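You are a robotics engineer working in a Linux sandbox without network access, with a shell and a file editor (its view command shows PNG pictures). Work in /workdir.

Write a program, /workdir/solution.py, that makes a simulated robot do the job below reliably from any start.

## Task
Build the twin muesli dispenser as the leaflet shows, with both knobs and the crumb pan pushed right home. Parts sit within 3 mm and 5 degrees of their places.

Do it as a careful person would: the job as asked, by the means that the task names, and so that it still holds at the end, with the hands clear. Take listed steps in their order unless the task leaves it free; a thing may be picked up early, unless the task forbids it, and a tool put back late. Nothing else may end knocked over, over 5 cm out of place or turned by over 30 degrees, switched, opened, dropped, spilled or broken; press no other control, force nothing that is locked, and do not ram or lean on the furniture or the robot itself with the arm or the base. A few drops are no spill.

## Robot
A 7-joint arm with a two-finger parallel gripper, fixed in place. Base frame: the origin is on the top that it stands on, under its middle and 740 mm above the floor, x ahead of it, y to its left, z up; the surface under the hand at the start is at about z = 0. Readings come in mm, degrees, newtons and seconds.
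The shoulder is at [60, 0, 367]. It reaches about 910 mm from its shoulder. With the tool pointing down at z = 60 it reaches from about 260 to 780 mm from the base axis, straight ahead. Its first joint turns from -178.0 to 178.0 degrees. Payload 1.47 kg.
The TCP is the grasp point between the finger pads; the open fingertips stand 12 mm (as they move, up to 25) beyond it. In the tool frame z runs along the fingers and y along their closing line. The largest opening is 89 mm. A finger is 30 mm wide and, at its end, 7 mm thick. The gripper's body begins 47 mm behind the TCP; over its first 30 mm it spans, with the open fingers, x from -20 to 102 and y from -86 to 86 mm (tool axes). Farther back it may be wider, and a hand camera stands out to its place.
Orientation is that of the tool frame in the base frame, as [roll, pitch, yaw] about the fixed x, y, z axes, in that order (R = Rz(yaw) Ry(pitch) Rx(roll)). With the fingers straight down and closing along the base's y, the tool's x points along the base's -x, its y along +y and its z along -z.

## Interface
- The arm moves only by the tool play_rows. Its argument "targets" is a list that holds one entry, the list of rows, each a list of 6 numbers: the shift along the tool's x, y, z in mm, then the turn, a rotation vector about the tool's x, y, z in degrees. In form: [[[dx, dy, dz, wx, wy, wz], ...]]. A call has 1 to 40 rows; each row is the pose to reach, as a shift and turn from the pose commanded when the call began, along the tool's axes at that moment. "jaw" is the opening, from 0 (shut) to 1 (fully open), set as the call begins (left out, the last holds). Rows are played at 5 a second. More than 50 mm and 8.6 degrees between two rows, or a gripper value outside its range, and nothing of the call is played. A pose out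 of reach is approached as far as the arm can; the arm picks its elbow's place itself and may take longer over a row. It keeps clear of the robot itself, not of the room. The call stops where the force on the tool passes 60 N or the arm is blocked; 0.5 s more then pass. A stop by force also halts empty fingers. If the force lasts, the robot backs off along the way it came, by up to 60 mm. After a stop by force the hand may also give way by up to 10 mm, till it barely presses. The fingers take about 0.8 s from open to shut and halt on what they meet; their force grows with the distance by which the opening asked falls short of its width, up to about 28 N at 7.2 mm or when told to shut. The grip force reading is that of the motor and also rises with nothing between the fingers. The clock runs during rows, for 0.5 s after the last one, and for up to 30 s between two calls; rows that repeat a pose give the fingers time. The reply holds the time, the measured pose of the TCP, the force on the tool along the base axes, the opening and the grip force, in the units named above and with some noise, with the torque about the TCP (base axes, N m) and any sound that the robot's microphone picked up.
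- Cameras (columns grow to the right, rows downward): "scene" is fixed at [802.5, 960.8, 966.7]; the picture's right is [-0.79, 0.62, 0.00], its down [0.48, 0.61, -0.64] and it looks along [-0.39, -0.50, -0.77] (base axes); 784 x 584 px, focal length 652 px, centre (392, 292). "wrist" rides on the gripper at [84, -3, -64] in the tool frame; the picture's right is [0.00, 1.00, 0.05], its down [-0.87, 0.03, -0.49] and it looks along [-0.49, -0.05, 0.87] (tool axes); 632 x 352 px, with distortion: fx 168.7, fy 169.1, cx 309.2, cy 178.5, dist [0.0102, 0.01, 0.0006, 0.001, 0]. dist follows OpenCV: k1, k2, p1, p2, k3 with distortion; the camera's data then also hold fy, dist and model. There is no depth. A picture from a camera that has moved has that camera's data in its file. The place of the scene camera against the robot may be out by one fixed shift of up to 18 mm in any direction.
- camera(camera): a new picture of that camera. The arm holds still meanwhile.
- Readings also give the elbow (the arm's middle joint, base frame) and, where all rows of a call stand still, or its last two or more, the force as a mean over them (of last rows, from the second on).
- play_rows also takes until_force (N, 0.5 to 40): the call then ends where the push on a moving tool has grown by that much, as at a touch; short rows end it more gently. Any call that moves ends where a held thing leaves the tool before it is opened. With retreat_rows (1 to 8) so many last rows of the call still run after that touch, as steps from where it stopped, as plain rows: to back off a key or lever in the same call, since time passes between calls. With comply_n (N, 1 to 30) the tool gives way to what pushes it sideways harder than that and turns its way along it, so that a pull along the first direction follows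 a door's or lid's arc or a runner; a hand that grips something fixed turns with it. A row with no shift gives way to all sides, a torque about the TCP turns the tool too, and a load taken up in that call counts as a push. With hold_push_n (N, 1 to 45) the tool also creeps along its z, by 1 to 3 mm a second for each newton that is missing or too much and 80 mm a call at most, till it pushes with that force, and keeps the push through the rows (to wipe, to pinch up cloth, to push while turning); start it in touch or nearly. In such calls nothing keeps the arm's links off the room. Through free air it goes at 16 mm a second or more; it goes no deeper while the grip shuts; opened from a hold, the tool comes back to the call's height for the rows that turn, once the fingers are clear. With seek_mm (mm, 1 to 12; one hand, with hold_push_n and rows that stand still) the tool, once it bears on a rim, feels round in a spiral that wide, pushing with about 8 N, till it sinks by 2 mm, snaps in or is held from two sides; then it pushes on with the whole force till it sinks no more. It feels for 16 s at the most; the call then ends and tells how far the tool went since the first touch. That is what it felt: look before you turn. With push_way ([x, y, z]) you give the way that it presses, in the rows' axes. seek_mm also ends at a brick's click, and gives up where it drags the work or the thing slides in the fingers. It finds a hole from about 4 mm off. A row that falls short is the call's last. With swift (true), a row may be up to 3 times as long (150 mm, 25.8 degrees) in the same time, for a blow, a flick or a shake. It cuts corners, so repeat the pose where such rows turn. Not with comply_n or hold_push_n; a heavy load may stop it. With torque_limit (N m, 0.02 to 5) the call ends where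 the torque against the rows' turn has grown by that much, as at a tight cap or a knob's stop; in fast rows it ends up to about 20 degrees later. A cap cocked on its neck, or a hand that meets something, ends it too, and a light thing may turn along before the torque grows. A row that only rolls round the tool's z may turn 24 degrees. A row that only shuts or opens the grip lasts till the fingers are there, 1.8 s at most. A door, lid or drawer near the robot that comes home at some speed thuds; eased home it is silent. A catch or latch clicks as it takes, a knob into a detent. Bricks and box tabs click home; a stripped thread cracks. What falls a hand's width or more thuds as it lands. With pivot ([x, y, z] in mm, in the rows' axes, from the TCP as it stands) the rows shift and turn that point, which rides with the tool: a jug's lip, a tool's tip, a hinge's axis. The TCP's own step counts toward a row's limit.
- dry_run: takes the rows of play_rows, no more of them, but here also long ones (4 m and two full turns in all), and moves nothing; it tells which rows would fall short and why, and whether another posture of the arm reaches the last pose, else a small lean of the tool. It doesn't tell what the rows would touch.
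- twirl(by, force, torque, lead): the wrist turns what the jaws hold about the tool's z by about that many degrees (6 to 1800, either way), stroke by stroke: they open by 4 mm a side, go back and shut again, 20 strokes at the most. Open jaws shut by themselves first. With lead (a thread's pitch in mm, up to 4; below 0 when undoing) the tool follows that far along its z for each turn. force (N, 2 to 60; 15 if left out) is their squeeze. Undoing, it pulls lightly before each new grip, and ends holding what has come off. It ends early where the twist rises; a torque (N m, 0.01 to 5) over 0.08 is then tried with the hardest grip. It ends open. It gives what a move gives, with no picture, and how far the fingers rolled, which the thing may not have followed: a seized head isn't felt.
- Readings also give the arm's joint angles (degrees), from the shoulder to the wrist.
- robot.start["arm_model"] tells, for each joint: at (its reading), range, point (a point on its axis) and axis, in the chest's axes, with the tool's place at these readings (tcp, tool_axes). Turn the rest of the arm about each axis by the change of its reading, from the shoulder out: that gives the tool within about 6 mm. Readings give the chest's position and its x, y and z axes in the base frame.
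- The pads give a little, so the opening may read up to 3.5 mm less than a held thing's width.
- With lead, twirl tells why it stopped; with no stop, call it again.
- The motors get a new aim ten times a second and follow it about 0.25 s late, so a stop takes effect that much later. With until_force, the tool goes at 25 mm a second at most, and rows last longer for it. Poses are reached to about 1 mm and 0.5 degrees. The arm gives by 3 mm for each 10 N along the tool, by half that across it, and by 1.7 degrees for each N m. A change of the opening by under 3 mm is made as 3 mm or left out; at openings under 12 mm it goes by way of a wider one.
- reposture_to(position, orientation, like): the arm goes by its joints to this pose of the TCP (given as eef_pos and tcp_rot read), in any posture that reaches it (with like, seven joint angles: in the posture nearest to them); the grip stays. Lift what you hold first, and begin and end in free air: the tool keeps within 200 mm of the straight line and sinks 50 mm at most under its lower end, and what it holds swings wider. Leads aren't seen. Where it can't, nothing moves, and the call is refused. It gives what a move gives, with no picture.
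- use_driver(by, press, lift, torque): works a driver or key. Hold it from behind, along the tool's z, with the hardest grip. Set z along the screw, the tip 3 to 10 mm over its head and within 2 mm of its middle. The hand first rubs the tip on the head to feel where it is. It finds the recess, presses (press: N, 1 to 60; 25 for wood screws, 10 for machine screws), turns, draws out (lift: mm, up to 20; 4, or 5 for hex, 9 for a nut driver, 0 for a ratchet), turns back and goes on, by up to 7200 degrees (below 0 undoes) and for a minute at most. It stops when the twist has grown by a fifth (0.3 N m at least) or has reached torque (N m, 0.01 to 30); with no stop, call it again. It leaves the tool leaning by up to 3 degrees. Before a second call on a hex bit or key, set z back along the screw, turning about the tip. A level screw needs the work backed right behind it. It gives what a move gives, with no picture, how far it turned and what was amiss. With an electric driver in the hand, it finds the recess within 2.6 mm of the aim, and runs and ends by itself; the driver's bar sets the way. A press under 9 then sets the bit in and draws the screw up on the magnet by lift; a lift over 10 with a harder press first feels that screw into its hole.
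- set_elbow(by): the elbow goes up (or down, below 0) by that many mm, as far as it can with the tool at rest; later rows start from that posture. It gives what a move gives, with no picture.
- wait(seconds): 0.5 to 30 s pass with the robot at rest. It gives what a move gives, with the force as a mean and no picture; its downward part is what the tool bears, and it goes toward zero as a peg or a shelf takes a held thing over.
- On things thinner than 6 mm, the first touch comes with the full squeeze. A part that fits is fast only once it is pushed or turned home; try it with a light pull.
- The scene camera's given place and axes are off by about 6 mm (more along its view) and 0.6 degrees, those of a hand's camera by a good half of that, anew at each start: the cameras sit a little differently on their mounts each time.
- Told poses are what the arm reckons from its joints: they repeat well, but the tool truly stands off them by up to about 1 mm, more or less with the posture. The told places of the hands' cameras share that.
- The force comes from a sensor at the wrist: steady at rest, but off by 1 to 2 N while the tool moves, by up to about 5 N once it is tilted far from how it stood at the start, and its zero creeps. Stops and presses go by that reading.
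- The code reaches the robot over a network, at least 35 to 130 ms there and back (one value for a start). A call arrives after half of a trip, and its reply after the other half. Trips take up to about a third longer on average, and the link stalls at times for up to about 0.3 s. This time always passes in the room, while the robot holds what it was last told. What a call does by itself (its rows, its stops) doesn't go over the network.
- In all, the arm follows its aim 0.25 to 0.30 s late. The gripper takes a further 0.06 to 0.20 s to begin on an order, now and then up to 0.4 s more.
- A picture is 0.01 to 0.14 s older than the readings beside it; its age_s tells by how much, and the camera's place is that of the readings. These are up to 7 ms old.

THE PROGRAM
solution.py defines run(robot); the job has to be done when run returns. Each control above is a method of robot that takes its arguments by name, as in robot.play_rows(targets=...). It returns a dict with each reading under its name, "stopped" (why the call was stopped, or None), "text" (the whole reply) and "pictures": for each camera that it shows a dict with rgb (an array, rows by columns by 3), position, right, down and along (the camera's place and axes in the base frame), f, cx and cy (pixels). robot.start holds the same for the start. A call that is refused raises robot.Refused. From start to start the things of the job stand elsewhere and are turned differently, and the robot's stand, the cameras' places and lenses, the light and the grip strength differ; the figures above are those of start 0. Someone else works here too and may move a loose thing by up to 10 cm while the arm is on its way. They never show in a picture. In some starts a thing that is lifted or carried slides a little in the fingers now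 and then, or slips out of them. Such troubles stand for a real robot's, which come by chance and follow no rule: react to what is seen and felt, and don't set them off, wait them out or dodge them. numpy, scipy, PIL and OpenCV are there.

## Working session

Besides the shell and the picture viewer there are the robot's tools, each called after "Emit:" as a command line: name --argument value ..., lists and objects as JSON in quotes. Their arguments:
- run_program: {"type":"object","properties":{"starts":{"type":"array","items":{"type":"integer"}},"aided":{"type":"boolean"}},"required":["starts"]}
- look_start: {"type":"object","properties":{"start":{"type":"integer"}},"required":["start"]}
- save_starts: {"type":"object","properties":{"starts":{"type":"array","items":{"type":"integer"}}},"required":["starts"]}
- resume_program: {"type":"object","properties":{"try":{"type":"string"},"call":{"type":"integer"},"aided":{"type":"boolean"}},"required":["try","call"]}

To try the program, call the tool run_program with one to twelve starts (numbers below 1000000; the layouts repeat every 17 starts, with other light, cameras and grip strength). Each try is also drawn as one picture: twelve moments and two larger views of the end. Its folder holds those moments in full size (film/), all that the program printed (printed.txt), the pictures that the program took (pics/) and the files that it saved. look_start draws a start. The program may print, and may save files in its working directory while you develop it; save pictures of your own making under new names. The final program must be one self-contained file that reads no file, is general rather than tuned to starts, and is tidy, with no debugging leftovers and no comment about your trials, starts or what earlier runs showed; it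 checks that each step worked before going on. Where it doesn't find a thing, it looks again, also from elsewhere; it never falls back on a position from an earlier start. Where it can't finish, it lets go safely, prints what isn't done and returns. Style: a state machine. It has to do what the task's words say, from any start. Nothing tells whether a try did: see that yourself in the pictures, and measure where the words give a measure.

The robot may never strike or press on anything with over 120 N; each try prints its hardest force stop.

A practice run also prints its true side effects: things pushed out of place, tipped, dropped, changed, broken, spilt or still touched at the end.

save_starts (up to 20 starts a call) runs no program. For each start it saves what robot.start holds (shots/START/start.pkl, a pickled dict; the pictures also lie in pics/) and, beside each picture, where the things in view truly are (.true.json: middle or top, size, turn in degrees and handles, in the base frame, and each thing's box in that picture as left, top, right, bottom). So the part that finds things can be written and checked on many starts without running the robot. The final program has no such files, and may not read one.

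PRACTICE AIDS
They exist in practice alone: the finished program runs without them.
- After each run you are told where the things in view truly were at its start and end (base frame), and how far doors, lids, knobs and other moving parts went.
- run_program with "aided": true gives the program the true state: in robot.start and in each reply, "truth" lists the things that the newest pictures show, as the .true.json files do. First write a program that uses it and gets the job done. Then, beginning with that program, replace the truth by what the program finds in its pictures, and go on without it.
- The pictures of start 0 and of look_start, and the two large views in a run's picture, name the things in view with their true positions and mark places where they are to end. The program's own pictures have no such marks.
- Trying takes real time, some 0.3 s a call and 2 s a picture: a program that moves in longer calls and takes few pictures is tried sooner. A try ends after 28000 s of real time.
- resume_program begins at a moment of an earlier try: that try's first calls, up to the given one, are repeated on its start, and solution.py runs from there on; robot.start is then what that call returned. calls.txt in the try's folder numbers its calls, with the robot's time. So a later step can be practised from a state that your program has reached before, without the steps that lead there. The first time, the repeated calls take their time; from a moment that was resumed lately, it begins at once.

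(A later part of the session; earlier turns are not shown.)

```bash
cd /workdir; wc -l src/*.py; cat src/60_job.py
```

```text
    20 src/00_head.py
   185 src/10_geometry.py
   194 src/20_parts.py
   136 src/25_robot.py
   210 src/30_vision.py
   157 src/35_find.py
   318 src/37_world.py
   105 src/40_arm.py
   358 src/50_plan.py
   478 src/60_job.py
  2161 total
# --------------------------------------------------------------------------
# The job
# --------------------------------------------------------------------------

State = enum.Enum("State", "SURVEY SEARCH CHOOSE APPROACH GRASP CARRY INSERT RELEASE STEADY WITHDRAW "
                           "PUSH CHECK REVISIT RECOVER FINISH DONE")

TOUCH = 2.2  # newtons that tell of a touch
DRAG = 1.2  # a level push of so many newtons may already slide the stand
GIVE = 0.15  # mm by which the arm gives sideways to each newton
PECKS = (0, 1), (0, -1), (1, 0), (-1, 0), (1, 1), (-1, -1), (1, -1), (-1, 1), (0, 0)  # where a seat is tried
PATIENCE = 7  # troubles with one step before the job is given up


class Job:
    """The state machine.  Each state is a method that returns the next state."""

    def __init__(self, robot):
        self.arm = Arm(robot)
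        self.world = World(self.arm.mounts)
        self.strategy = Strategy(self.arm, self.world)
        self.plan = self.part = None
        self.step = None  # None while a part is only moved to a better place
        self.hold = None  # the tool's pose on the part, while it is held
        self.felt = {}  # by step: how far short of the expected place its part came to a stop
        self.views = []  # the pictures since anything was last moved
        self.way_back = []  # poses that lead back to free air, the nearest last
        self.revisits = [step for step in STEPS if step.part.endswith("tag")]  # still to be made
        self.troubles = Counter()  # by the number of parts that were seated
        self.fumbles = self.sweeps = 0  # troubles with the present grip; sweeps of the table

    def run(self):
        state = State.SURVEY
        while state is not State.DONE:
            try:
                state = getattr(self, state.name.lower())()
            except (Stuck, self.arm.robot.Refused) as trouble:
                print(f"{state.name}: {trouble}")
                self.troubles[len(self.world.seated)] += 1
                hopeless = max(self.troubles.values()) > PATIENCE + 3
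                state = State.FINISH if hopeless else State.RECOVER

    # ---- what the states share

    @property
    def steps_left(self):
        return [step for step in STEPS if step.label not in self.world.seated]

    @property
    def goal(self):
        goals = self.world.goals(self.step) if self.step else [self.plan.goal]
        return min(goals, key=lambda goal: apart(goal, self.plan.goal)[1])

    @property
    def legs(self):
        return self.world.legs(self.step) if self.step else self.plan.put.legs

    @property
    def gripping(self):
        """Whether the opening fits the part, which may at first lie askew between the pads."""
        width, skew = self.plan.grip.width, apart(self.plan.take, self.plan.hold)[1]
        return max(1.2, width - 5) < self.arm.gap < width + 3.5 + 0.7 * skew

    def look(self, *cameras):
        """New pictures, which also tell anew how a held part sits in the hand."""
        if self.hold is None:
            return [self.arm.look(camera) for camera in cameras]
        if not self.gripping:
            raise Stuck(f"the {self.part.name} has slipped")
        self.part.pose = self.arm.pose @ inverse(self.hold)
        views = [self.arm.look(camera) for camera in cameras]
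        self.world.follow_held(self.part, views)
        self.hold = inverse(self.part.pose) @ self.arm.pose
        return views

    def look_down(self, spot, facing, height=HIGH):
        """A picture from above a spot, or from as near to that as the arm gets."""
        chain, planner = self.arm.chain, self.strategy.planner()
        bearing, radius = chain.bearing(spot), np.clip(length((spot - chain.shoulder)[:2]), 290, 660)
        for nearer, side in itertools.product((0, 60 if radius > 450 else -60), (0, -15, 15)):
            cost, ends = planner.viewpoint(chain.around(bearing, radius - nearer, height)
                                           @ turn(z=facing + side - bearing) @ DOWN)
            if cost < 50 and self.route(ends[0][1]):
                self.travel(*ends[0])
                return self.look("wrist")
        return []

    def look_closely(self, thing):
        """Pictures of a thing from two sides."""
        views = []
        for pose, joints in self.strategy.planner().lookouts(thing, 2, self.arm.joints):
            if self.route(joints):
                self.travel(pose, joints)
                views += self.look("wrist")
        return views + self.look("scene")

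    def sweep(self):
        """Pictures of the whole table from both cameras, from other places each time."""
        world, views = self.world, []
        stagger = (0, 70, -70)[self.sweeps % 3]
        height = max(HIGH, *(thing.world(thing.body.corners)[:, 2].max() + 80 for thing in world.built))
        self.sweeps += 1
        self.arm.open_to(WIDEST)
        for facing, spots in ((90, [(-380, -20), (-200, -20), (0, -20), (200, -20)]),
                              (-90, [(100, 130), (400, -60), (200, -130), (-20, -130), (-230, -130), (-430, -80)])):
            for x, y in spots:
                spot = world.stand.world((x + stagger, y - abs(stagger) / 2, 0))
                views += self.look_down(spot, heading(world.stand.pose) + facing, height)
                views += self.look("scene") if abs(x) >= 400 else []
        return views

    def route(self, joints):
        """The stops on the way to a posture, round everything that is known."""
        arm, held, load = self.arm, None, np.zeros((0, 3))
        if self.hold is not None:
            held = self.part
            load = held.at(inverse(self.hold)).world(thinned(held.shape.skin, 300))
        return self.strategy.planner(held).route(arm.joints, joints, arm.gap, load)

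    def travel(self, pose, joints):
        """Goes to a pose in free air."""
        route = self.route(joints)
        if not route:
            raise Stuck("there is no clear way")
        self.way_back = []
        for stop in route[:-1]:
            self.arm.swing(stop)
        self.arm.swing(joints, pose)

    def close_in(self, visit, contact):
        """Goes gently from free air to a part.  `contact()` gives the tool's pose there, as of the last moment."""
        arm, self.way_back = self.arm, [visit.empty[0]]
        arm.move(shift(*visit.back) @ visit.contact)
        close = shift(*0.7 * visit.back) @ contact()
        self.way_back.append(arm.aim)
        arm.move(close, 10)
        arm.settle(close)
        arm.move_by(-0.7 * visit.back, 4, until_force=5)

    def creep(self, end, way, free, past):
        """Feels along `way` to `past` mm beyond the place `end`, giving way sideways.

        `free` is the force reading without any touch.  Returns how far short of
        `end` the tool was stopped, or None if nothing stopped it.
        """
        arm, rubs, drags = self.arm, 0, 0
        guided = (end - arm.pose[:3, 3]) @ way - 20
        while True:
            push, short = arm.force - free, (end - arm.pose[:3, 3]) @ way
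            against, sideways = -push @ way, push - way * (push @ way)
            sideways *= GIVE * (length(sideways) > 0.8)
            rubs = rubs + 1 if against > TOUCH else 0
            drags = drags + 1 if against > DRAG and abs(way[2]) < 0.5 else 0
            entering = sideways.any() and short > 3
            if rubs > (2 if entering else 0) or drags > (5 if entering else 2):
                return short
            if short < -past:
                return None
            stride = 0 if rubs else 1 if against > 1 else np.clip(short - 1.5, 1.2, 8 if short < guided else 2.2)
            arm.move_by(sideways + stride * way)

    def sits(self, part, step, views):
        """Whether the pictures show the part right in its seat."""
        score = self.world.follow_seated(part, step, views)
        distance, angle = misfit(part, self.world.seat(step))
        part.score = score
        return score > World.FAINT and distance < 3.5 and angle < 5

    # ---- the states

    def survey(self):
        """Finds the stand, and from it how the hand's camera really sits."""
        arm, world, chain = self.arm, self.world, self.arm.chain
        arm.move_by(max(0, HIGH + 20 - arm.pose[2, 3]) * UP, jaw=1.0)
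        scene = arm.look("scene")
        centre = scene.eye - scene.told[:3, 2] * scene.eye[2] / scene.told[2, 2]
        radius, views = length((centre - chain.shoulder)[:2]) + 20, []
        for side in (-15, 10, 40, -45, 70, -75):
            spot = chain.around(chain.bearing(centre) + side, radius, 0)
            views += self.look_down(spot[:3, 3], heading(spot))
            if len(views) > 1 and world.find_stand(views, spot[:3, 3]):
                break
        else:
            return State.FINISH
        spot = world.stand.world((-30, -40, 0))
        for side in (-110, 0, 110):
            views += self.look_down(spot, chain.bearing(spot) + side, world.table + 240)
        self.views = views + self.sweep()
        world.calibrate_wrist([view for view in self.views if view.camera == "wrist"])
        return State.SEARCH

    def search(self):
        """Finds whatever is missing, with a closer look where the pictures leave a doubt."""
        world = self.world
        views, self.views = self.views or self.sweep(), []
        found = world.find_missing(views)
        world.footprints += [thing.world(thing.body.corners) for thing in found if thing.score > World.SURE]
        for thing in found:
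            if thing.score < World.SURE:
                closer = self.look_closely(thing)
                world.confirm(thing, closer)
                views += closer[:-1]
        world.find_missing(views)
        missing = [name for name in world.missing() if SHAPES[name].grips]
        if missing and self.troubles[len(world.seated)] < 3:
            raise Stuck(f"not found: {', '.join(missing)}")
        return State.CHOOSE

    def choose(self):
        """Picks the next part, its grip and its way."""
        if not self.steps_left:
            return State.FINISH
        if self.revisits and self.steps_left[0].part == "hopper":
            return State.REVISIT
        self.plan, self.step = self.strategy.next_move(self.steps_left)
        if not self.plan:
            return State.FINISH
        self.part, self.fumbles = self.plan.part, 0
        return State.APPROACH

    def approach(self):
        """Brings the open fingers around the part, looking at it again on the way."""
        arm, world, part, pick = self.arm, self.world, self.part, self.plan.pick

        def contact(views):
            if world.follow(part, views) < World.FAINT and len(views) > 1:
                world.lose(part)
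                raise Stuck(f"the {part.name} is gone")
            pose = part.pose @ self.plan.take
            if max(apart(pose, pick.contact)) > 6:
                raise Stuck(f"the {part.name} is not where it was")
            return pose

        self.strategy.shunned.append(pick.contact)
        self.travel(*pick.empty)
        arm.open_to(pick.opening)
        views = self.look("wrist", "scene")
        if world.follow_others(part, views):
            raise Stuck("something has been moved")
        contact(views)
        self.close_in(pick, lambda: contact(self.look("wrist")))
        contact(self.look("wrist"))
        return State.GRASP

    def grasp(self):
        """Shuts the fingers and lifts the part clear."""
        arm, plan = self.arm, self.plan
        if plan.grip.shallow:  # feel for the ground first
            arm.open_to(plan.grip.width + 5)
            free = arm.force
            self.creep(arm.pose[:3, 3], -UP, free, 4)
            arm.move_by((0.5 + 2 * GIVE * (arm.force - free)[2]) * UP)
        arm.open_to(0)
        if not self.gripping:
            arm.open_to(plan.pick.opening)
            raise Stuck(f"the fingers did not close on the {self.part.name}")
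        # The pads centre and square the part, but leave it as it is in their own plane.
        off = inverse(self.part.pose @ plan.take) @ arm.pose
        self.hold = plan.hold @ shift(*off[:3, 3] * (1, 0, 1)) @ turn(y=turn_vector(off)[1])
        self.part.views, self.part.askew, self.way_back = [], False, [plan.pick.loaded[0]]
        for leg in plan.pick.legs:
            arm.move_by(leg, 6)
        arm.move(plan.pick.loaded[0], 20)
        return State.CARRY

    def carry(self):
        """Takes the part to just outside its seat."""
        arm, put, world = self.arm, self.plan.put, self.world
        self.travel(*put.loaded)
        views = self.look("wrist", "scene")
        if self.step:
            world.follow_stand(views)
        if max(apart(self.goal @ self.hold, put.contact)) > 9:
            raise Stuck("the stand or the part has shifted")
        self.way_back = [put.loaded[0]]
        for offset in np.cumsum(self.legs, 0)[::-1]:
            arm.move(shift(*offset) @ self.goal @ self.hold, 15)
            self.way_back.append(arm.aim)
        views = [views[0], self.look("wrist", "scene")[0]]
        if self.step:
            world.follow_stand(views)
            if self.step.into in world.seated:
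                refit(world.seated[self.step.into], views, world.things, (0.6, 0.6, 0, 0, 0, 0.6), (4, 3, 2, 1.5))
        return State.INSERT

    def insert(self):
        """Feels the part into its seat.  Where it meets the rim, tries a little to each side."""
        arm, step, leg, target = self.arm, self.step, self.legs[0], self.goal @ self.hold
        way, level = -unit(leg), abs(leg[2]) < 0.1
        if level:
            target = shift(z=np.clip(self.felt.get(step.into, 0), -2, 2)) @ target
        arm.settle(shift(*leg + 3 * way) @ target)
        free, across = arm.force, self.world.stand.pose[:3, 0]
        slack = np.clip(0.23 * length(leg), 5, 8) if step else 10
        socket, past = step and not level and not step.short, 5 if level else 9
        for attempt, (x, y) in enumerate(PECKS):
            short = self.creep(target[:3, 3], way, free, past)
            if socket and attempt % 4 == 0 and short is not None and short > 0.65 * slack and self.gripping:
                arm.seek(way)
                short = self.creep(target[:3, 3], way, free, past)
            if not self.gripping or (short is None and not level):
                break
            if short is None or short < slack:
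                if step and short is not None:
                    self.felt[step.label] = short
                arm.move_by(-0.5 * way)
                if step and step.part.endswith("tag"):
                    self.centre(free)
                return State.RELEASE
            arm.move_by(-4 * way)
            arm.settle(shift(*1.5 * (x * across + y * np.cross(way, across)) - (short + 3) * way) @ target)
        raise Stuck(f"the {self.part.name} does not go in")

    def centre(self, free):
        """Feels for both walls of a tag's slot and stops midway, where the tag cannot tip far."""
        arm, back, walls = self.arm, self.world.stand.pose[:3, 1], []
        foot = carry(inverse(arm.pose) @ self.goal, (0, 0, 6))
        arm.inch(0.5 * UP, lambda: (arm.force - free)[2] < 0.8)
        arm.move_by(0.5 * UP)
        for way in (back, -back):
            arm.inch(0.3 * way, lambda: (free - arm.force) @ way > 0.8)
            walls.append(carry(arm.pose, foot) @ back)
        self.walls = walls[:]  # DEV
        for _ in range(5):
            off = np.mean(walls) - carry(arm.pose, foot) @ back
            if abs(off) > 0.2:  # the joints stick in a move this small, so it is made with a hop
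                target = shift(*off * back) @ arm.aim
                arm.trace([shift(z=height) @ target for height in (1.5, 1.5, 0)])
                self.walls.append(carry(arm.pose, foot) @ back)  # DEV

    def release(self):
        """Opens the fingers."""
        self.part.pose, self.hold = self.arm.pose @ inverse(self.hold), None
        self.arm.open_to(self.plan.put.opening)
        return State.STEADY if self.step and self.step.part.endswith("tag") else State.WITHDRAW

    def steady(self):
        """With the open fingers around a tag in its slot, sets it upright again if it has tipped."""
        arm, limit = self.arm, 2.7 if self.step in self.revisits else 4.4
        for _ in range(4):
            if abs(self.world.sway(self.part, self.step, *self.look("wrist"))) < limit:
                break
            free = arm.force
            arm.open_to(0)
            with contextlib.suppress(Stuck):
                self.centre(free)
            arm.open_to(self.plan.put.opening)
        return State.WITHDRAW

    def withdraw(self):
        """Draws the open fingers away."""
        arm, put, step = self.arm, self.plan.put, self.step
        self.way_back = [put.empty[0]]
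        arm.move_by(put.back, 10)
        self.views = self.look("wrist")
        arm.move(put.empty[0])
        if step and step.part in PUSH_POINTS and (step.short or self.felt.get(step.label, 0) > 1.5):
            return State.PUSH
        return State.CHECK

    def push(self):
        """Pushes the pan or a knob home with the shut fingertips."""
        arm, part, world = self.arm, self.part, self.world
        world.follow_stand(self.views)
        way = world.stand.pose[:3, 1]
        home = part.at(world.seat(self.step)).world(PUSH_POINTS[part.name])
        stroke = max(1, (home - part.world(PUSH_POINTS[part.name])) @ way) * way
        push = self.strategy.planner(part).push(home - stroke, stroke)
        if not push:
            return State.CHECK
        arm.open_to(0)
        self.travel(*push.empty)
        self.way_back = [push.empty[0]]
        arm.move(shift(*push.back) @ push.contact, 15)
        self.way_back.append(arm.aim)
        self.creep(push.contact[:3, 3] + stroke, way, arm.force, 5)
        arm.move(self.way_back.pop(), 10)
        self.views = self.look("wrist")
        arm.move(push.empty[0])
        return State.CHECK

    def check(self):
        """Makes sure that the part sits right; if it does not, it counts as loose again."""
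        world, part, step = self.world, self.part, self.step
        self.views += self.look("wrist", "scene")
        if not step:
            part.pose = self.plan.goal
            world.follow(part, self.views)
            self.troubles[len(world.seated)] += 0.5
            return State.RECOVER
        world.follow_stand(self.views)
        if self.sits(part, step, self.views) or self.sits(part, step, self.views + self.look_closely(part)):
            part.pose, part.views, world.seated[step.label] = world.seat(step), [], part
            return State.CHOOSE
        return self.mend()

    def revisit(self):
        """Brings the open fingers around a tag again, since fitting the knobs may have shaken it."""
        arm, self.step = self.arm, self.revisits.pop()
        self.part = tag = self.world.seated[self.step.label]
        plan = self.strategy.planner(tag).transfer(tag, [tag.pose], self.world.legs(self.step), [])
        if not plan:
            return State.CHOOSE
        self.plan = plan
        self.travel(*plan.put.empty)
        arm.open_to(plan.put.opening)
        self.world.follow_stand(self.look("wrist", "scene"))
        if max(apart(tag.pose, plan.goal)) > 4:
            raise Stuck("the stand has shifted")
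        self.close_in(plan.put, lambda: tag.pose @ plan.hold)
        return State.STEADY

    def mend(self):
        """The state that sees to a part that does not sit right."""
        world, part = self.world, self.part
        print(f"the {self.step.label} does not sit right")
        self.troubles[len(world.seated)] += 1
        off = (part.middle - part.at(world.seat(self.step)).middle) @ world.stand.pose[:3, :3]
        if part.name in PUSH_POINTS and length(off[::2]) < 4 and self.troubles[len(world.seated)] < 4:
            return State.PUSH
        part.askew = True
        if part.score < World.FAINT:
            world.lose(part)
        return State.RECOVER

    def recover(self):
        """Backs out into free air, and decides how to go on."""
        arm, world = self.arm, self.world
        weary = self.troubles[len(world.seated)] > PATIENCE
        self.views = []
        if self.hold is not None:
            arm.open_to(0)
            if not self.gripping:
                if self.way_back and self.step and apart(arm.pose, self.plan.put.contact)[0] < 60:
                    return State.RELEASE
                self.hold = None
                world.lose(self.part)
        while self.way_back:
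            arm.move(self.way_back.pop(), 10)
        if self.hold is not None:
            return self.carry_on(weary)
        if weary:
            return State.FINISH
        if not world.scene_known:
            return State.SURVEY
        return State.SEARCH if any(SHAPES[name].grips for name in world.missing()) else State.CHOOSE

    def carry_on(self, weary):
        """Plans anew where the held part goes: to its seat, or else back to where it was."""
        plan, planner = self.plan, self.strategy.planner(self.part)
        self.fumbles += 1
        put = planner.visit(self.part.at(self.goal), self.hold, plan.grip.width, self.legs)
        if not put or weary or self.fumbles > 2:
            plan, self.step = plan._replace(goal=plan.pick.contact @ inverse(plan.take)), None
            put = planner.visit(self.part.at(plan.goal), self.hold, plan.grip.width, plan.pick.legs) or plan.pick
        self.plan = plan._replace(put=put)
        return State.CARRY

    def finish(self):
        """Sets down what is still held, takes the hand clear, and tells how far the job got."""
        arm = self.arm
        if self.hold is not None:
            with contextlib.suppress(Stuck):
                arm.move_by((self.world.table - arm.pose[2, 3]) * UP, 5, until_force=4)
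            with contextlib.suppress(Stuck):
                arm.open_to(self.plan.pick.opening)
                arm.move_by(-STAND_OFF * arm.pose[:3, 2], 10)
        with contextlib.suppress(Stuck):
            arm.move_by(60 * UP, 5, until_force=8)
        if self.steps_left:
            print("Not fitted:", ", ".join(step.label for step in self.steps_left))
        else:
            print("The dispenser is built.")
        return State.DONE


def run(robot):
    Job(robot).run()
```

```bash
cd /workdir; cat src/37_world.py
```

```text
class World:
    """What is known about the table and everything on it."""

    # In the order in which they are sought: the plainest first.
    STOCK = {"chute": 2, "wheel": 2, "lid": 2, "leaflet": 1, "pan": 1, "rest": 2, "holder": 2,
             "hopper": 2, "knob": 2, "muesli tag": 1, "granola tag": 1}
    SMALL = "tag", "knob"
    SURE, LIKELY, FAINT = 0.5, 0.36, 0.27  # levels of `match`

    def __init__(self, mounts):
        self.mounts, self.stand, self.things = mounts, None, []
        self.seated = {}  # the fitted parts, by the labels of their steps
        self.dropped = set()  # the kinds of which a part has fallen, so that it may lie any way
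        self.footprints = []  # points that are known to be on the table
        self.scene_known = False  # whether the scene camera's mount has been fitted

    @property
    def table(self):
        return self.stand.pose[2, 3] if self.stand else 0.0

    @property
    def built(self):
        return [self.stand, *self.seated.values()]

    def named(self, *names):
        return [thing for thing in self.things if thing.name in names]

    def others(self, thing):
        return [other for other in self.things if other is not thing]

    def loose(self, name):
        return [thing for thing in self.named(name) if thing not in self.seated.values()]

    def seat(self, step):
        """Where a step's part belongs, going by the part that takes it."""
        for host in STEPS:
            if host.label == step.into and host.label in self.seated:
                return self.seated[host.label].frame(inverse(host.seat) @ step.seat)
        return self.stand.frame(step.seat)

    def goals(self, step):
        """The poses in which the hand may leave a step's part."""
        return [self.seat(step) @ shift(y=-step.short) @ twin for twin in SHAPES[step.part].twins]

    def legs(self, step):
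        """The legs of a step in the base frame; without a step, those for setting a part aside."""
        return np.array(step.legs if step else [(0, 0, 25)]) @ self.stand.pose[:3, :3].T * self.stand.size

    def free_spots(self, radius):
        """Places where a thing of this radius would be well on the table."""
        spots = grid(self.stand.pose, 600, 300, 20)
        sides = ConvexHull(np.vstack(self.footprints)[:, :2]).equations
        return spots[(spots[:, :2] @ sides[:, :2].T + sides[:, 2]).max(1) < -0.8 * radius]

    def missing(self):
        return [name for name, count in self.STOCK.items() if len(self.named(name)) < count]

    def lose(self, part):
        self.things.remove(part)
        self.dropped.add(part.name)

    def find_stand(self, views, near):
        turns, spots = [turn(z=angle) for angle in range(0, 360, 3)], grid(shift(*near), 250, 250, 7)
        stands = [guess for size in (0.94, 0.98, 1.02, 1.06)
                  for guess in guesses(Thing("stand", SAME, size), turns, spots, views, [], 2)]
        for stand in stands:
            refit(stand, views, [], (8, 8, 6, 0, 0, 3, 0.03), (5, 4, 3, 2, 1.5))
        stands = [stand for stand in stands if match(stand, views, []) > self.LIKELY]
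        if stands:
            self.stand = max(stands, key=lambda stand: match(stand, views, []))
            self.things = [self.stand]
        return bool(stands)

    def calibrate_wrist(self, views):
        """Fits the stand and the wrist camera's mount to views taken with the hand wide open."""
        fingers, pairs, scores = Shape(finger_solids(round(WIDEST)), 4), [], 0
        offsets = np.vstack([grid(shift(z=z), 8, 8, 1) for z in range(-16, 17)])
        for view in views:
            hand = Thing("fingers", view.robot_parts[0].pose, body=fingers.body)
            hand.shape = fingers
            pairs.append((hand, view))
            scores += rough_match(hand, hand.pose[None], -offsets @ view.told[:3, :3].T, view)
        mount = self.mounts["wrist"] @ shift(*offsets[scores.argmax()])
        stand, pose, size = self.stand, self.stand.pose, self.stand.size

        def apply(values):
            self.mounts["wrist"] = mount @ nudge(values)
            stand.pose, stand.size = pose @ nudge(values[6:]), size + values[12]

        apply(np.zeros(13))
        refit(stand, views, [], (8, 8, 8, 0, 0, 2, 0.03), (6, 5, 4, 3))
        pose, size = stand.pose, stand.size
        fit_edges(pairs + [(stand, view) for view in views], self.things, apply,
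                  (2, 2, 3, 0.4, 0.4, 0.4, 5, 5, 5, 0, 0, 2, 0.03), (3, 3, 2.5, 2, 2, 1.5, 1.2))

    def calibrate_scene(self, views):
        """Fits the scene camera's mount to the things that the wrist camera has placed."""
        def score(mount):
            self.mounts["scene"] = mount
            return sum(rough_match(thing, thing.pose[None], np.zeros((1, 3)), views[-1]).sum()
                       for thing in self.things)

        start = max((shift(*spot) for spot in grid(SAME, 42, 42, 6)), key=score)

        def apply(values):
            self.mounts["scene"] = start @ nudge(values)

        fit_edges(list(itertools.product(self.things, views)), self.things, apply,
                  (15, 15, 20, 0.8, 0.8, 0.8), (6, 5, 4, 3, 2, 2, 1.5))
        self.scene_known = True

    def areas(self, name, spots):
        """These spots of the table, and the ledges among them on which such a thing may lie."""
        tops, spots = [], spots[PEDESTAL.body.distance(spots + (0, 0, 85)) > -10]
        for host in self.things if name in self.dropped else self.named("rest") * name.endswith(self.SMALL):
            for middle, half_x, half_y in host.shape.ledges:
                under = (np.abs(host.local(spots) - middle)[:, :2] < (half_x, half_y)).all(1)
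                if under.any():
                    tops.append(grid(host.frame(shift(*middle)), half_x + 6, half_y + 7, 3))
                    spots = spots[~under | (middle[2] > 20)]
        return [spots, *tops]

    def sightings(self, model, rest, spots, views, others, count):
        """Things like the model, lying in one way, where the views suggest them."""
        turns = resting_turns(model, rest, 440 / (model.body.radius + 10))
        tries = [guess for area in self.areas(model.name, spots)
                 for guess in guesses(model, turns, area, views, others, count)]
        if len(model.shape.twins) == 1:
            tries += [model.at(guess.pose @ HALF_TURN) for guess in tries[:4]]
        if model.name == "hopper" and rest is model.shape.rests[0]:
            tries += [model.at(holder.frame(shift(z=9))) for holder in self.named("holder")
                      if holder.pose[2, 2] > 0 and length(spots - holder.middle).min() < 20]
        shown = [(guess, best_views(guess, views, others, 6)) for guess in tries]
        return [self.settled(guess, best, others) for guess, best in shown if len(best) > min(2, len(views) / 4)]

    def settled(self, thing, views, others):
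        """The thing, fitted to the views and scored by them."""
        refit(thing, views, others, (5, 5, 4, 6, 6, 5) if thing.askew else (5, 5, 0.5, 0, 0, 5), (3.5, 2.5, 2, 1.5))
        thing.views, thing.score = views, match(thing, views, others)
        strayed = thing.name.endswith(self.SMALL) and thing.foot < self.table + 3
        if thing.askew or (strayed and thing.name not in self.dropped):
            thing.score *= 0.87  # so many poses offer many chance likenesses
        if thing.name.endswith("tag") and thing.name in self.dropped:
            thing.score *= 0.6 + 0.4 * ramp(lettering(thing, views, others), -0.12, 0.08)
        return thing

    def leanings(self, thing, others):
        """Sightings like this one, but tilted as if it leant on something."""
        found = []
        for side, tilt in itertools.product(range(0, 360, 45), (14, 32)):
            tip = turn(z=side) @ turn(x=tilt) @ turn(z=-side)
            guess = thing.at(shift(*thing.middle) @ tip @ shift(*-thing.middle) @ thing.pose)
            guess.pose, guess.askew = shift(z=thing.foot - guess.foot) @ guess.pose, True
            found.append(self.settled(guess, thing.views, others))
        return [guess for guess in found if guess.foot > self.table - 2]

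    def quarter_turns(self, tag, others):
        """Sightings like this one, but with each other edge of the tag as its foot."""
        middle = shift(*tag.body.middle)
        return [self.settled(tag.at(tag.frame(middle @ turn(y=angle) @ inverse(middle))), tag.views, others)
                for angle in (90, 180, 270)]

    def sift(self, found, others, count):
        """The best of the sightings that can all be true."""
        def distinct(things):
            chosen = []
            for thing in sorted(things, key=lambda thing: -thing.score):
                if not any(self.clash(thing, other) for other in [*others, *chosen]):
                    chosen.append(thing)
            return chosen

        best = distinct(found)[:count + 2]
        nearby = [self.settled(thing.at(shift(*turn(z=angle)[:3, 0] * 4) @ thing.pose), thing.views, others)
                  for thing in best for angle in range(0, 360, 72)]
        self.log = [thing.score for thing in distinct(best + nearby)]  # DEV
        return distinct(best + nearby)[:count]

    def find(self, name, views, spots, others, count):
        """Up to so many things of one kind that the views show at these spots."""
        model, found = Thing(name, SAME, self.stand.size), []
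        views = [view.without(others) for view in views]
        for rest in model.shape.rests:
            found = self.sift(found + self.sightings(model, rest, spots, views, others, 4 + 3 * count), others, count)
            if sum(thing.score > self.SURE for thing in found) == count and name not in self.dropped:
                break
        if found and name in self.dropped:
            found = self.sift(found + self.leanings(found[-1], others), others, count)
            if name.endswith("tag"):
                found = self.sift(found + self.quarter_turns(found[0], others), others, count)
        for thing in found:
            thing.views = [view.source for view in thing.views]
        return [thing for thing in found if thing.score > self.FAINT]

    def find_missing(self, views):
        """Adds the missing things that the views show, and returns them."""
        known, spots = len(self.things), grid(self.stand.pose @ shift(y=30), 650, 320, 5)
        for name in self.missing():
            usable = [view for view in views if view.camera == "wrist" or self.scene_known]
            if name == "leaflet":
                self.calibrate_scene([view for view in views if view.camera == "scene"])
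                self.find_leaflet(views)
            else:
                self.things += self.find(name, usable, spots, self.things, self.STOCK[name] - len(self.named(name)))
        return self.things[known:]

    def confirm(self, thing, views):
        """Keeps a doubtful thing only if closer views show it, and as they show it."""
        self.things.remove(thing)
        found = self.find(thing.name, views + thing.views, self.near(thing, 24, 3), self.things, 1)
        self.things += [thing for thing in found if thing.score > self.LIKELY]

    def near(self, thing, reach, step):
        """Spots of the table around a thing."""
        return grid(shift(*thing.middle[:2], self.table), reach, reach, step)

    def clash(self, thing, other):
        """Whether two things cannot both be where they seem to be."""
        if (thing.shape.hue == "wood") != (other.shape.hue == "wood"):
            return False
        if thing.name in self.dropped and thing.name != other.name:
            return other.body.distance(other.local(thing.world(thing.shape.core))).min() < -3.5
        return (length(thing.middle - other.middle) < 20
                or max(overlap(thing, other), overlap(other, thing)) > 5)

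    def find_leaflet(self, views):
        turns = [turn(z=heading(self.stand.pose) + angle) for angle in np.arange(-6, 7, 1.5)]
        spots = grid(self.stand.pose @ shift(y=250), 600, 200, 7)
        boards = [guess for size in (0.92, 0.95, 0.98, 1.01, 1.04, 1.07)
                  for guess in guesses(Thing("leaflet", SAME, size), turns, spots, views, [], 1)]
        for board in boards:
            refit(board, views, self.things, (8, 8, 0, 0, 0, 2, 0.03), (5, 4, 3, 2, 1.5))
            board.score = match(board, views, self.things)
        boards.sort(key=lambda board: -board.score)
        self.things += [board for board in boards[:1] if board.score > self.LIKELY]

    def follow(self, thing, views):
        """Finds a loose thing anew, at its place or where it was moved to.  Tells how well it shows."""
        others = self.others(thing)
        thing.views = views + best_views(thing, thing.views, others, 3)
        refit(thing, thing.views, others, (3, 3, *[2 * thing.askew] * 3, 3), (4, 3, 2, 1.5))
        thing.score = match(thing, views, others, by_colour=False)
        if thing.score < self.SURE:
            self.relocate(thing, views)
        return thing.score

    def relocate(self, thing, views):
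        """Moves a thing to a place nearby if the views show it much better there."""
        for moved in self.find(thing.name, views, self.near(thing, 112, 4), self.others(thing), 1):
            if (moved.score > max(thing.score + 0.1, self.LIKELY)
                    and (thing.score < self.LIKELY or self.clash(moved, thing))):
                thing.pose, thing.views, thing.score = nearest_twin(moved, thing.pose), moved.views, moved.score

    def follow_others(self, part, views):
        """Finds the other loose things that have been moved.  Tells whether there are any."""
        moved = False
        for thing in self.things:
            if thing is not part and thing not in self.built and thing.name != "leaflet":
                points, others, pose = thing.world(thing.shape.core), self.others(thing), thing.pose
                showing = [view for view in views if view.sees(points, others).mean() * view.detail(thing.middle) > 0.35]
                thing.score = max((match(thing, [view], others, by_colour=False) for view in showing), default=1)
                if thing.score < self.FAINT:
                    self.relocate(thing, views)
                    moved |= thing.pose is not pose
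        return moved

    def follow_held(self, part, views):
        """Finds out whether the part has slid or swung between the pads.  Tells how well it shows."""
        tool, others = views[0].robot_parts[0].pose, self.others(part)
        pads = tool @ shift(z=15) @ turn(y=np.degrees(np.arctan2(-tool[2, 0], -tool[2, 2])))
        spreads, found = (0.1, 0.05, 2, 0.1, 1.5, 3 if part.name == "lid" else 0.1), []
        for slide, swing in itertools.product((0, 5, 10), (0, -7, 7)):
            guess = part.at(pads @ shift(z=slide) @ turn(y=swing) @ inverse(pads) @ part.pose)
            refit(guess, views, others, spreads, (4, 3, 2, 1.5), pads)
            found.append((match(guess, views, others, by_colour=False) - 0.005 * sum(mismatch(guess, part.pose)), guess))
        score, best = max(found, key=lambda entry: entry[0])
        self.seen = best.pose  # DEV
        if score > max(self.LIKELY, match(part, views, others, by_colour=False)) and max(mismatch(best, part.pose)) > 1.3:
            part.pose = best.pose
        return score

    def follow_stand(self, views):
        """Finds the stand anew, with all that is fitted to it: it slides easily."""
        others, stand = self.others(self.stand), self.stand.at(self.stand.pose)
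        refit(stand, views, others, (3, 3, 0, 0, 0, 1.5), (7, 5, 3, 2, 1.5))
        score = match(stand, views, others)
        if score < self.SURE:
            others = [thing for thing in self.things if thing not in self.built]
            turns = [turn(z=heading(stand.pose) + angle) for angle in range(-40, 41, 2)]
            for guess in guesses(stand, turns, self.near(stand, 112, 4), views, [], 4):
                refit(guess, views, others, (3, 3, 0, 0, 0, 1.5), (7, 5, 3, 2, 1.5))
                if match(guess, views, others) > score + 0.08:
                    stand, score = guess, match(guess, views, others)
        if score > self.LIKELY:
            slide = stand.pose @ inverse(self.stand.pose)
            for thing in self.built:
                thing.pose = slide @ thing.pose
        return score

    def sway(self, tag, step, view):
        """By how many degrees a tag leans in its slot, going by a picture of it edge-on."""
        def score(angle):
            poses = [self.seat(step) @ shift(y=side) @ turn(x=angle) for side in np.arange(-2, 2.1, 0.4)]
            return max(match(tag.at(pose), [view], self.others(tag), by_colour=False) for pose in poses)

        angles = np.arange(-8, 9)
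        return np.average(angles, weights=np.exp(60 * np.array([score(angle) for angle in angles])))

    def follow_seated(self, part, step, views):
        """Finds how a part sits at or near its seat.  Tells how well it shows."""
        seat, way, others, found = self.seat(step), unit(self.legs(step)[-1]), self.others(part), []
        pivot = shift(*part.at(seat).middle - seat[:3, 3]) @ seat
        for out, tilt in ((0, 0), (5, 0), (11, 0), (20, 0), (6, -15), (6, 15)):
            guess = part.at(shift(*way * out) @ pivot @ turn(y=tilt) @ inverse(pivot) @ seat)
            refit(guess, views, others, (2, 2, 2, 2, 2, 2), (4, 3, 2, 1.5))
            found.append((match(guess, views, others, by_colour=False) - 0.004 * sum(misfit(guess, seat)), guess))
        score, best = max(found, key=lambda entry: entry[0])
        part.pose, part.views = best.pose, views
        return score
```

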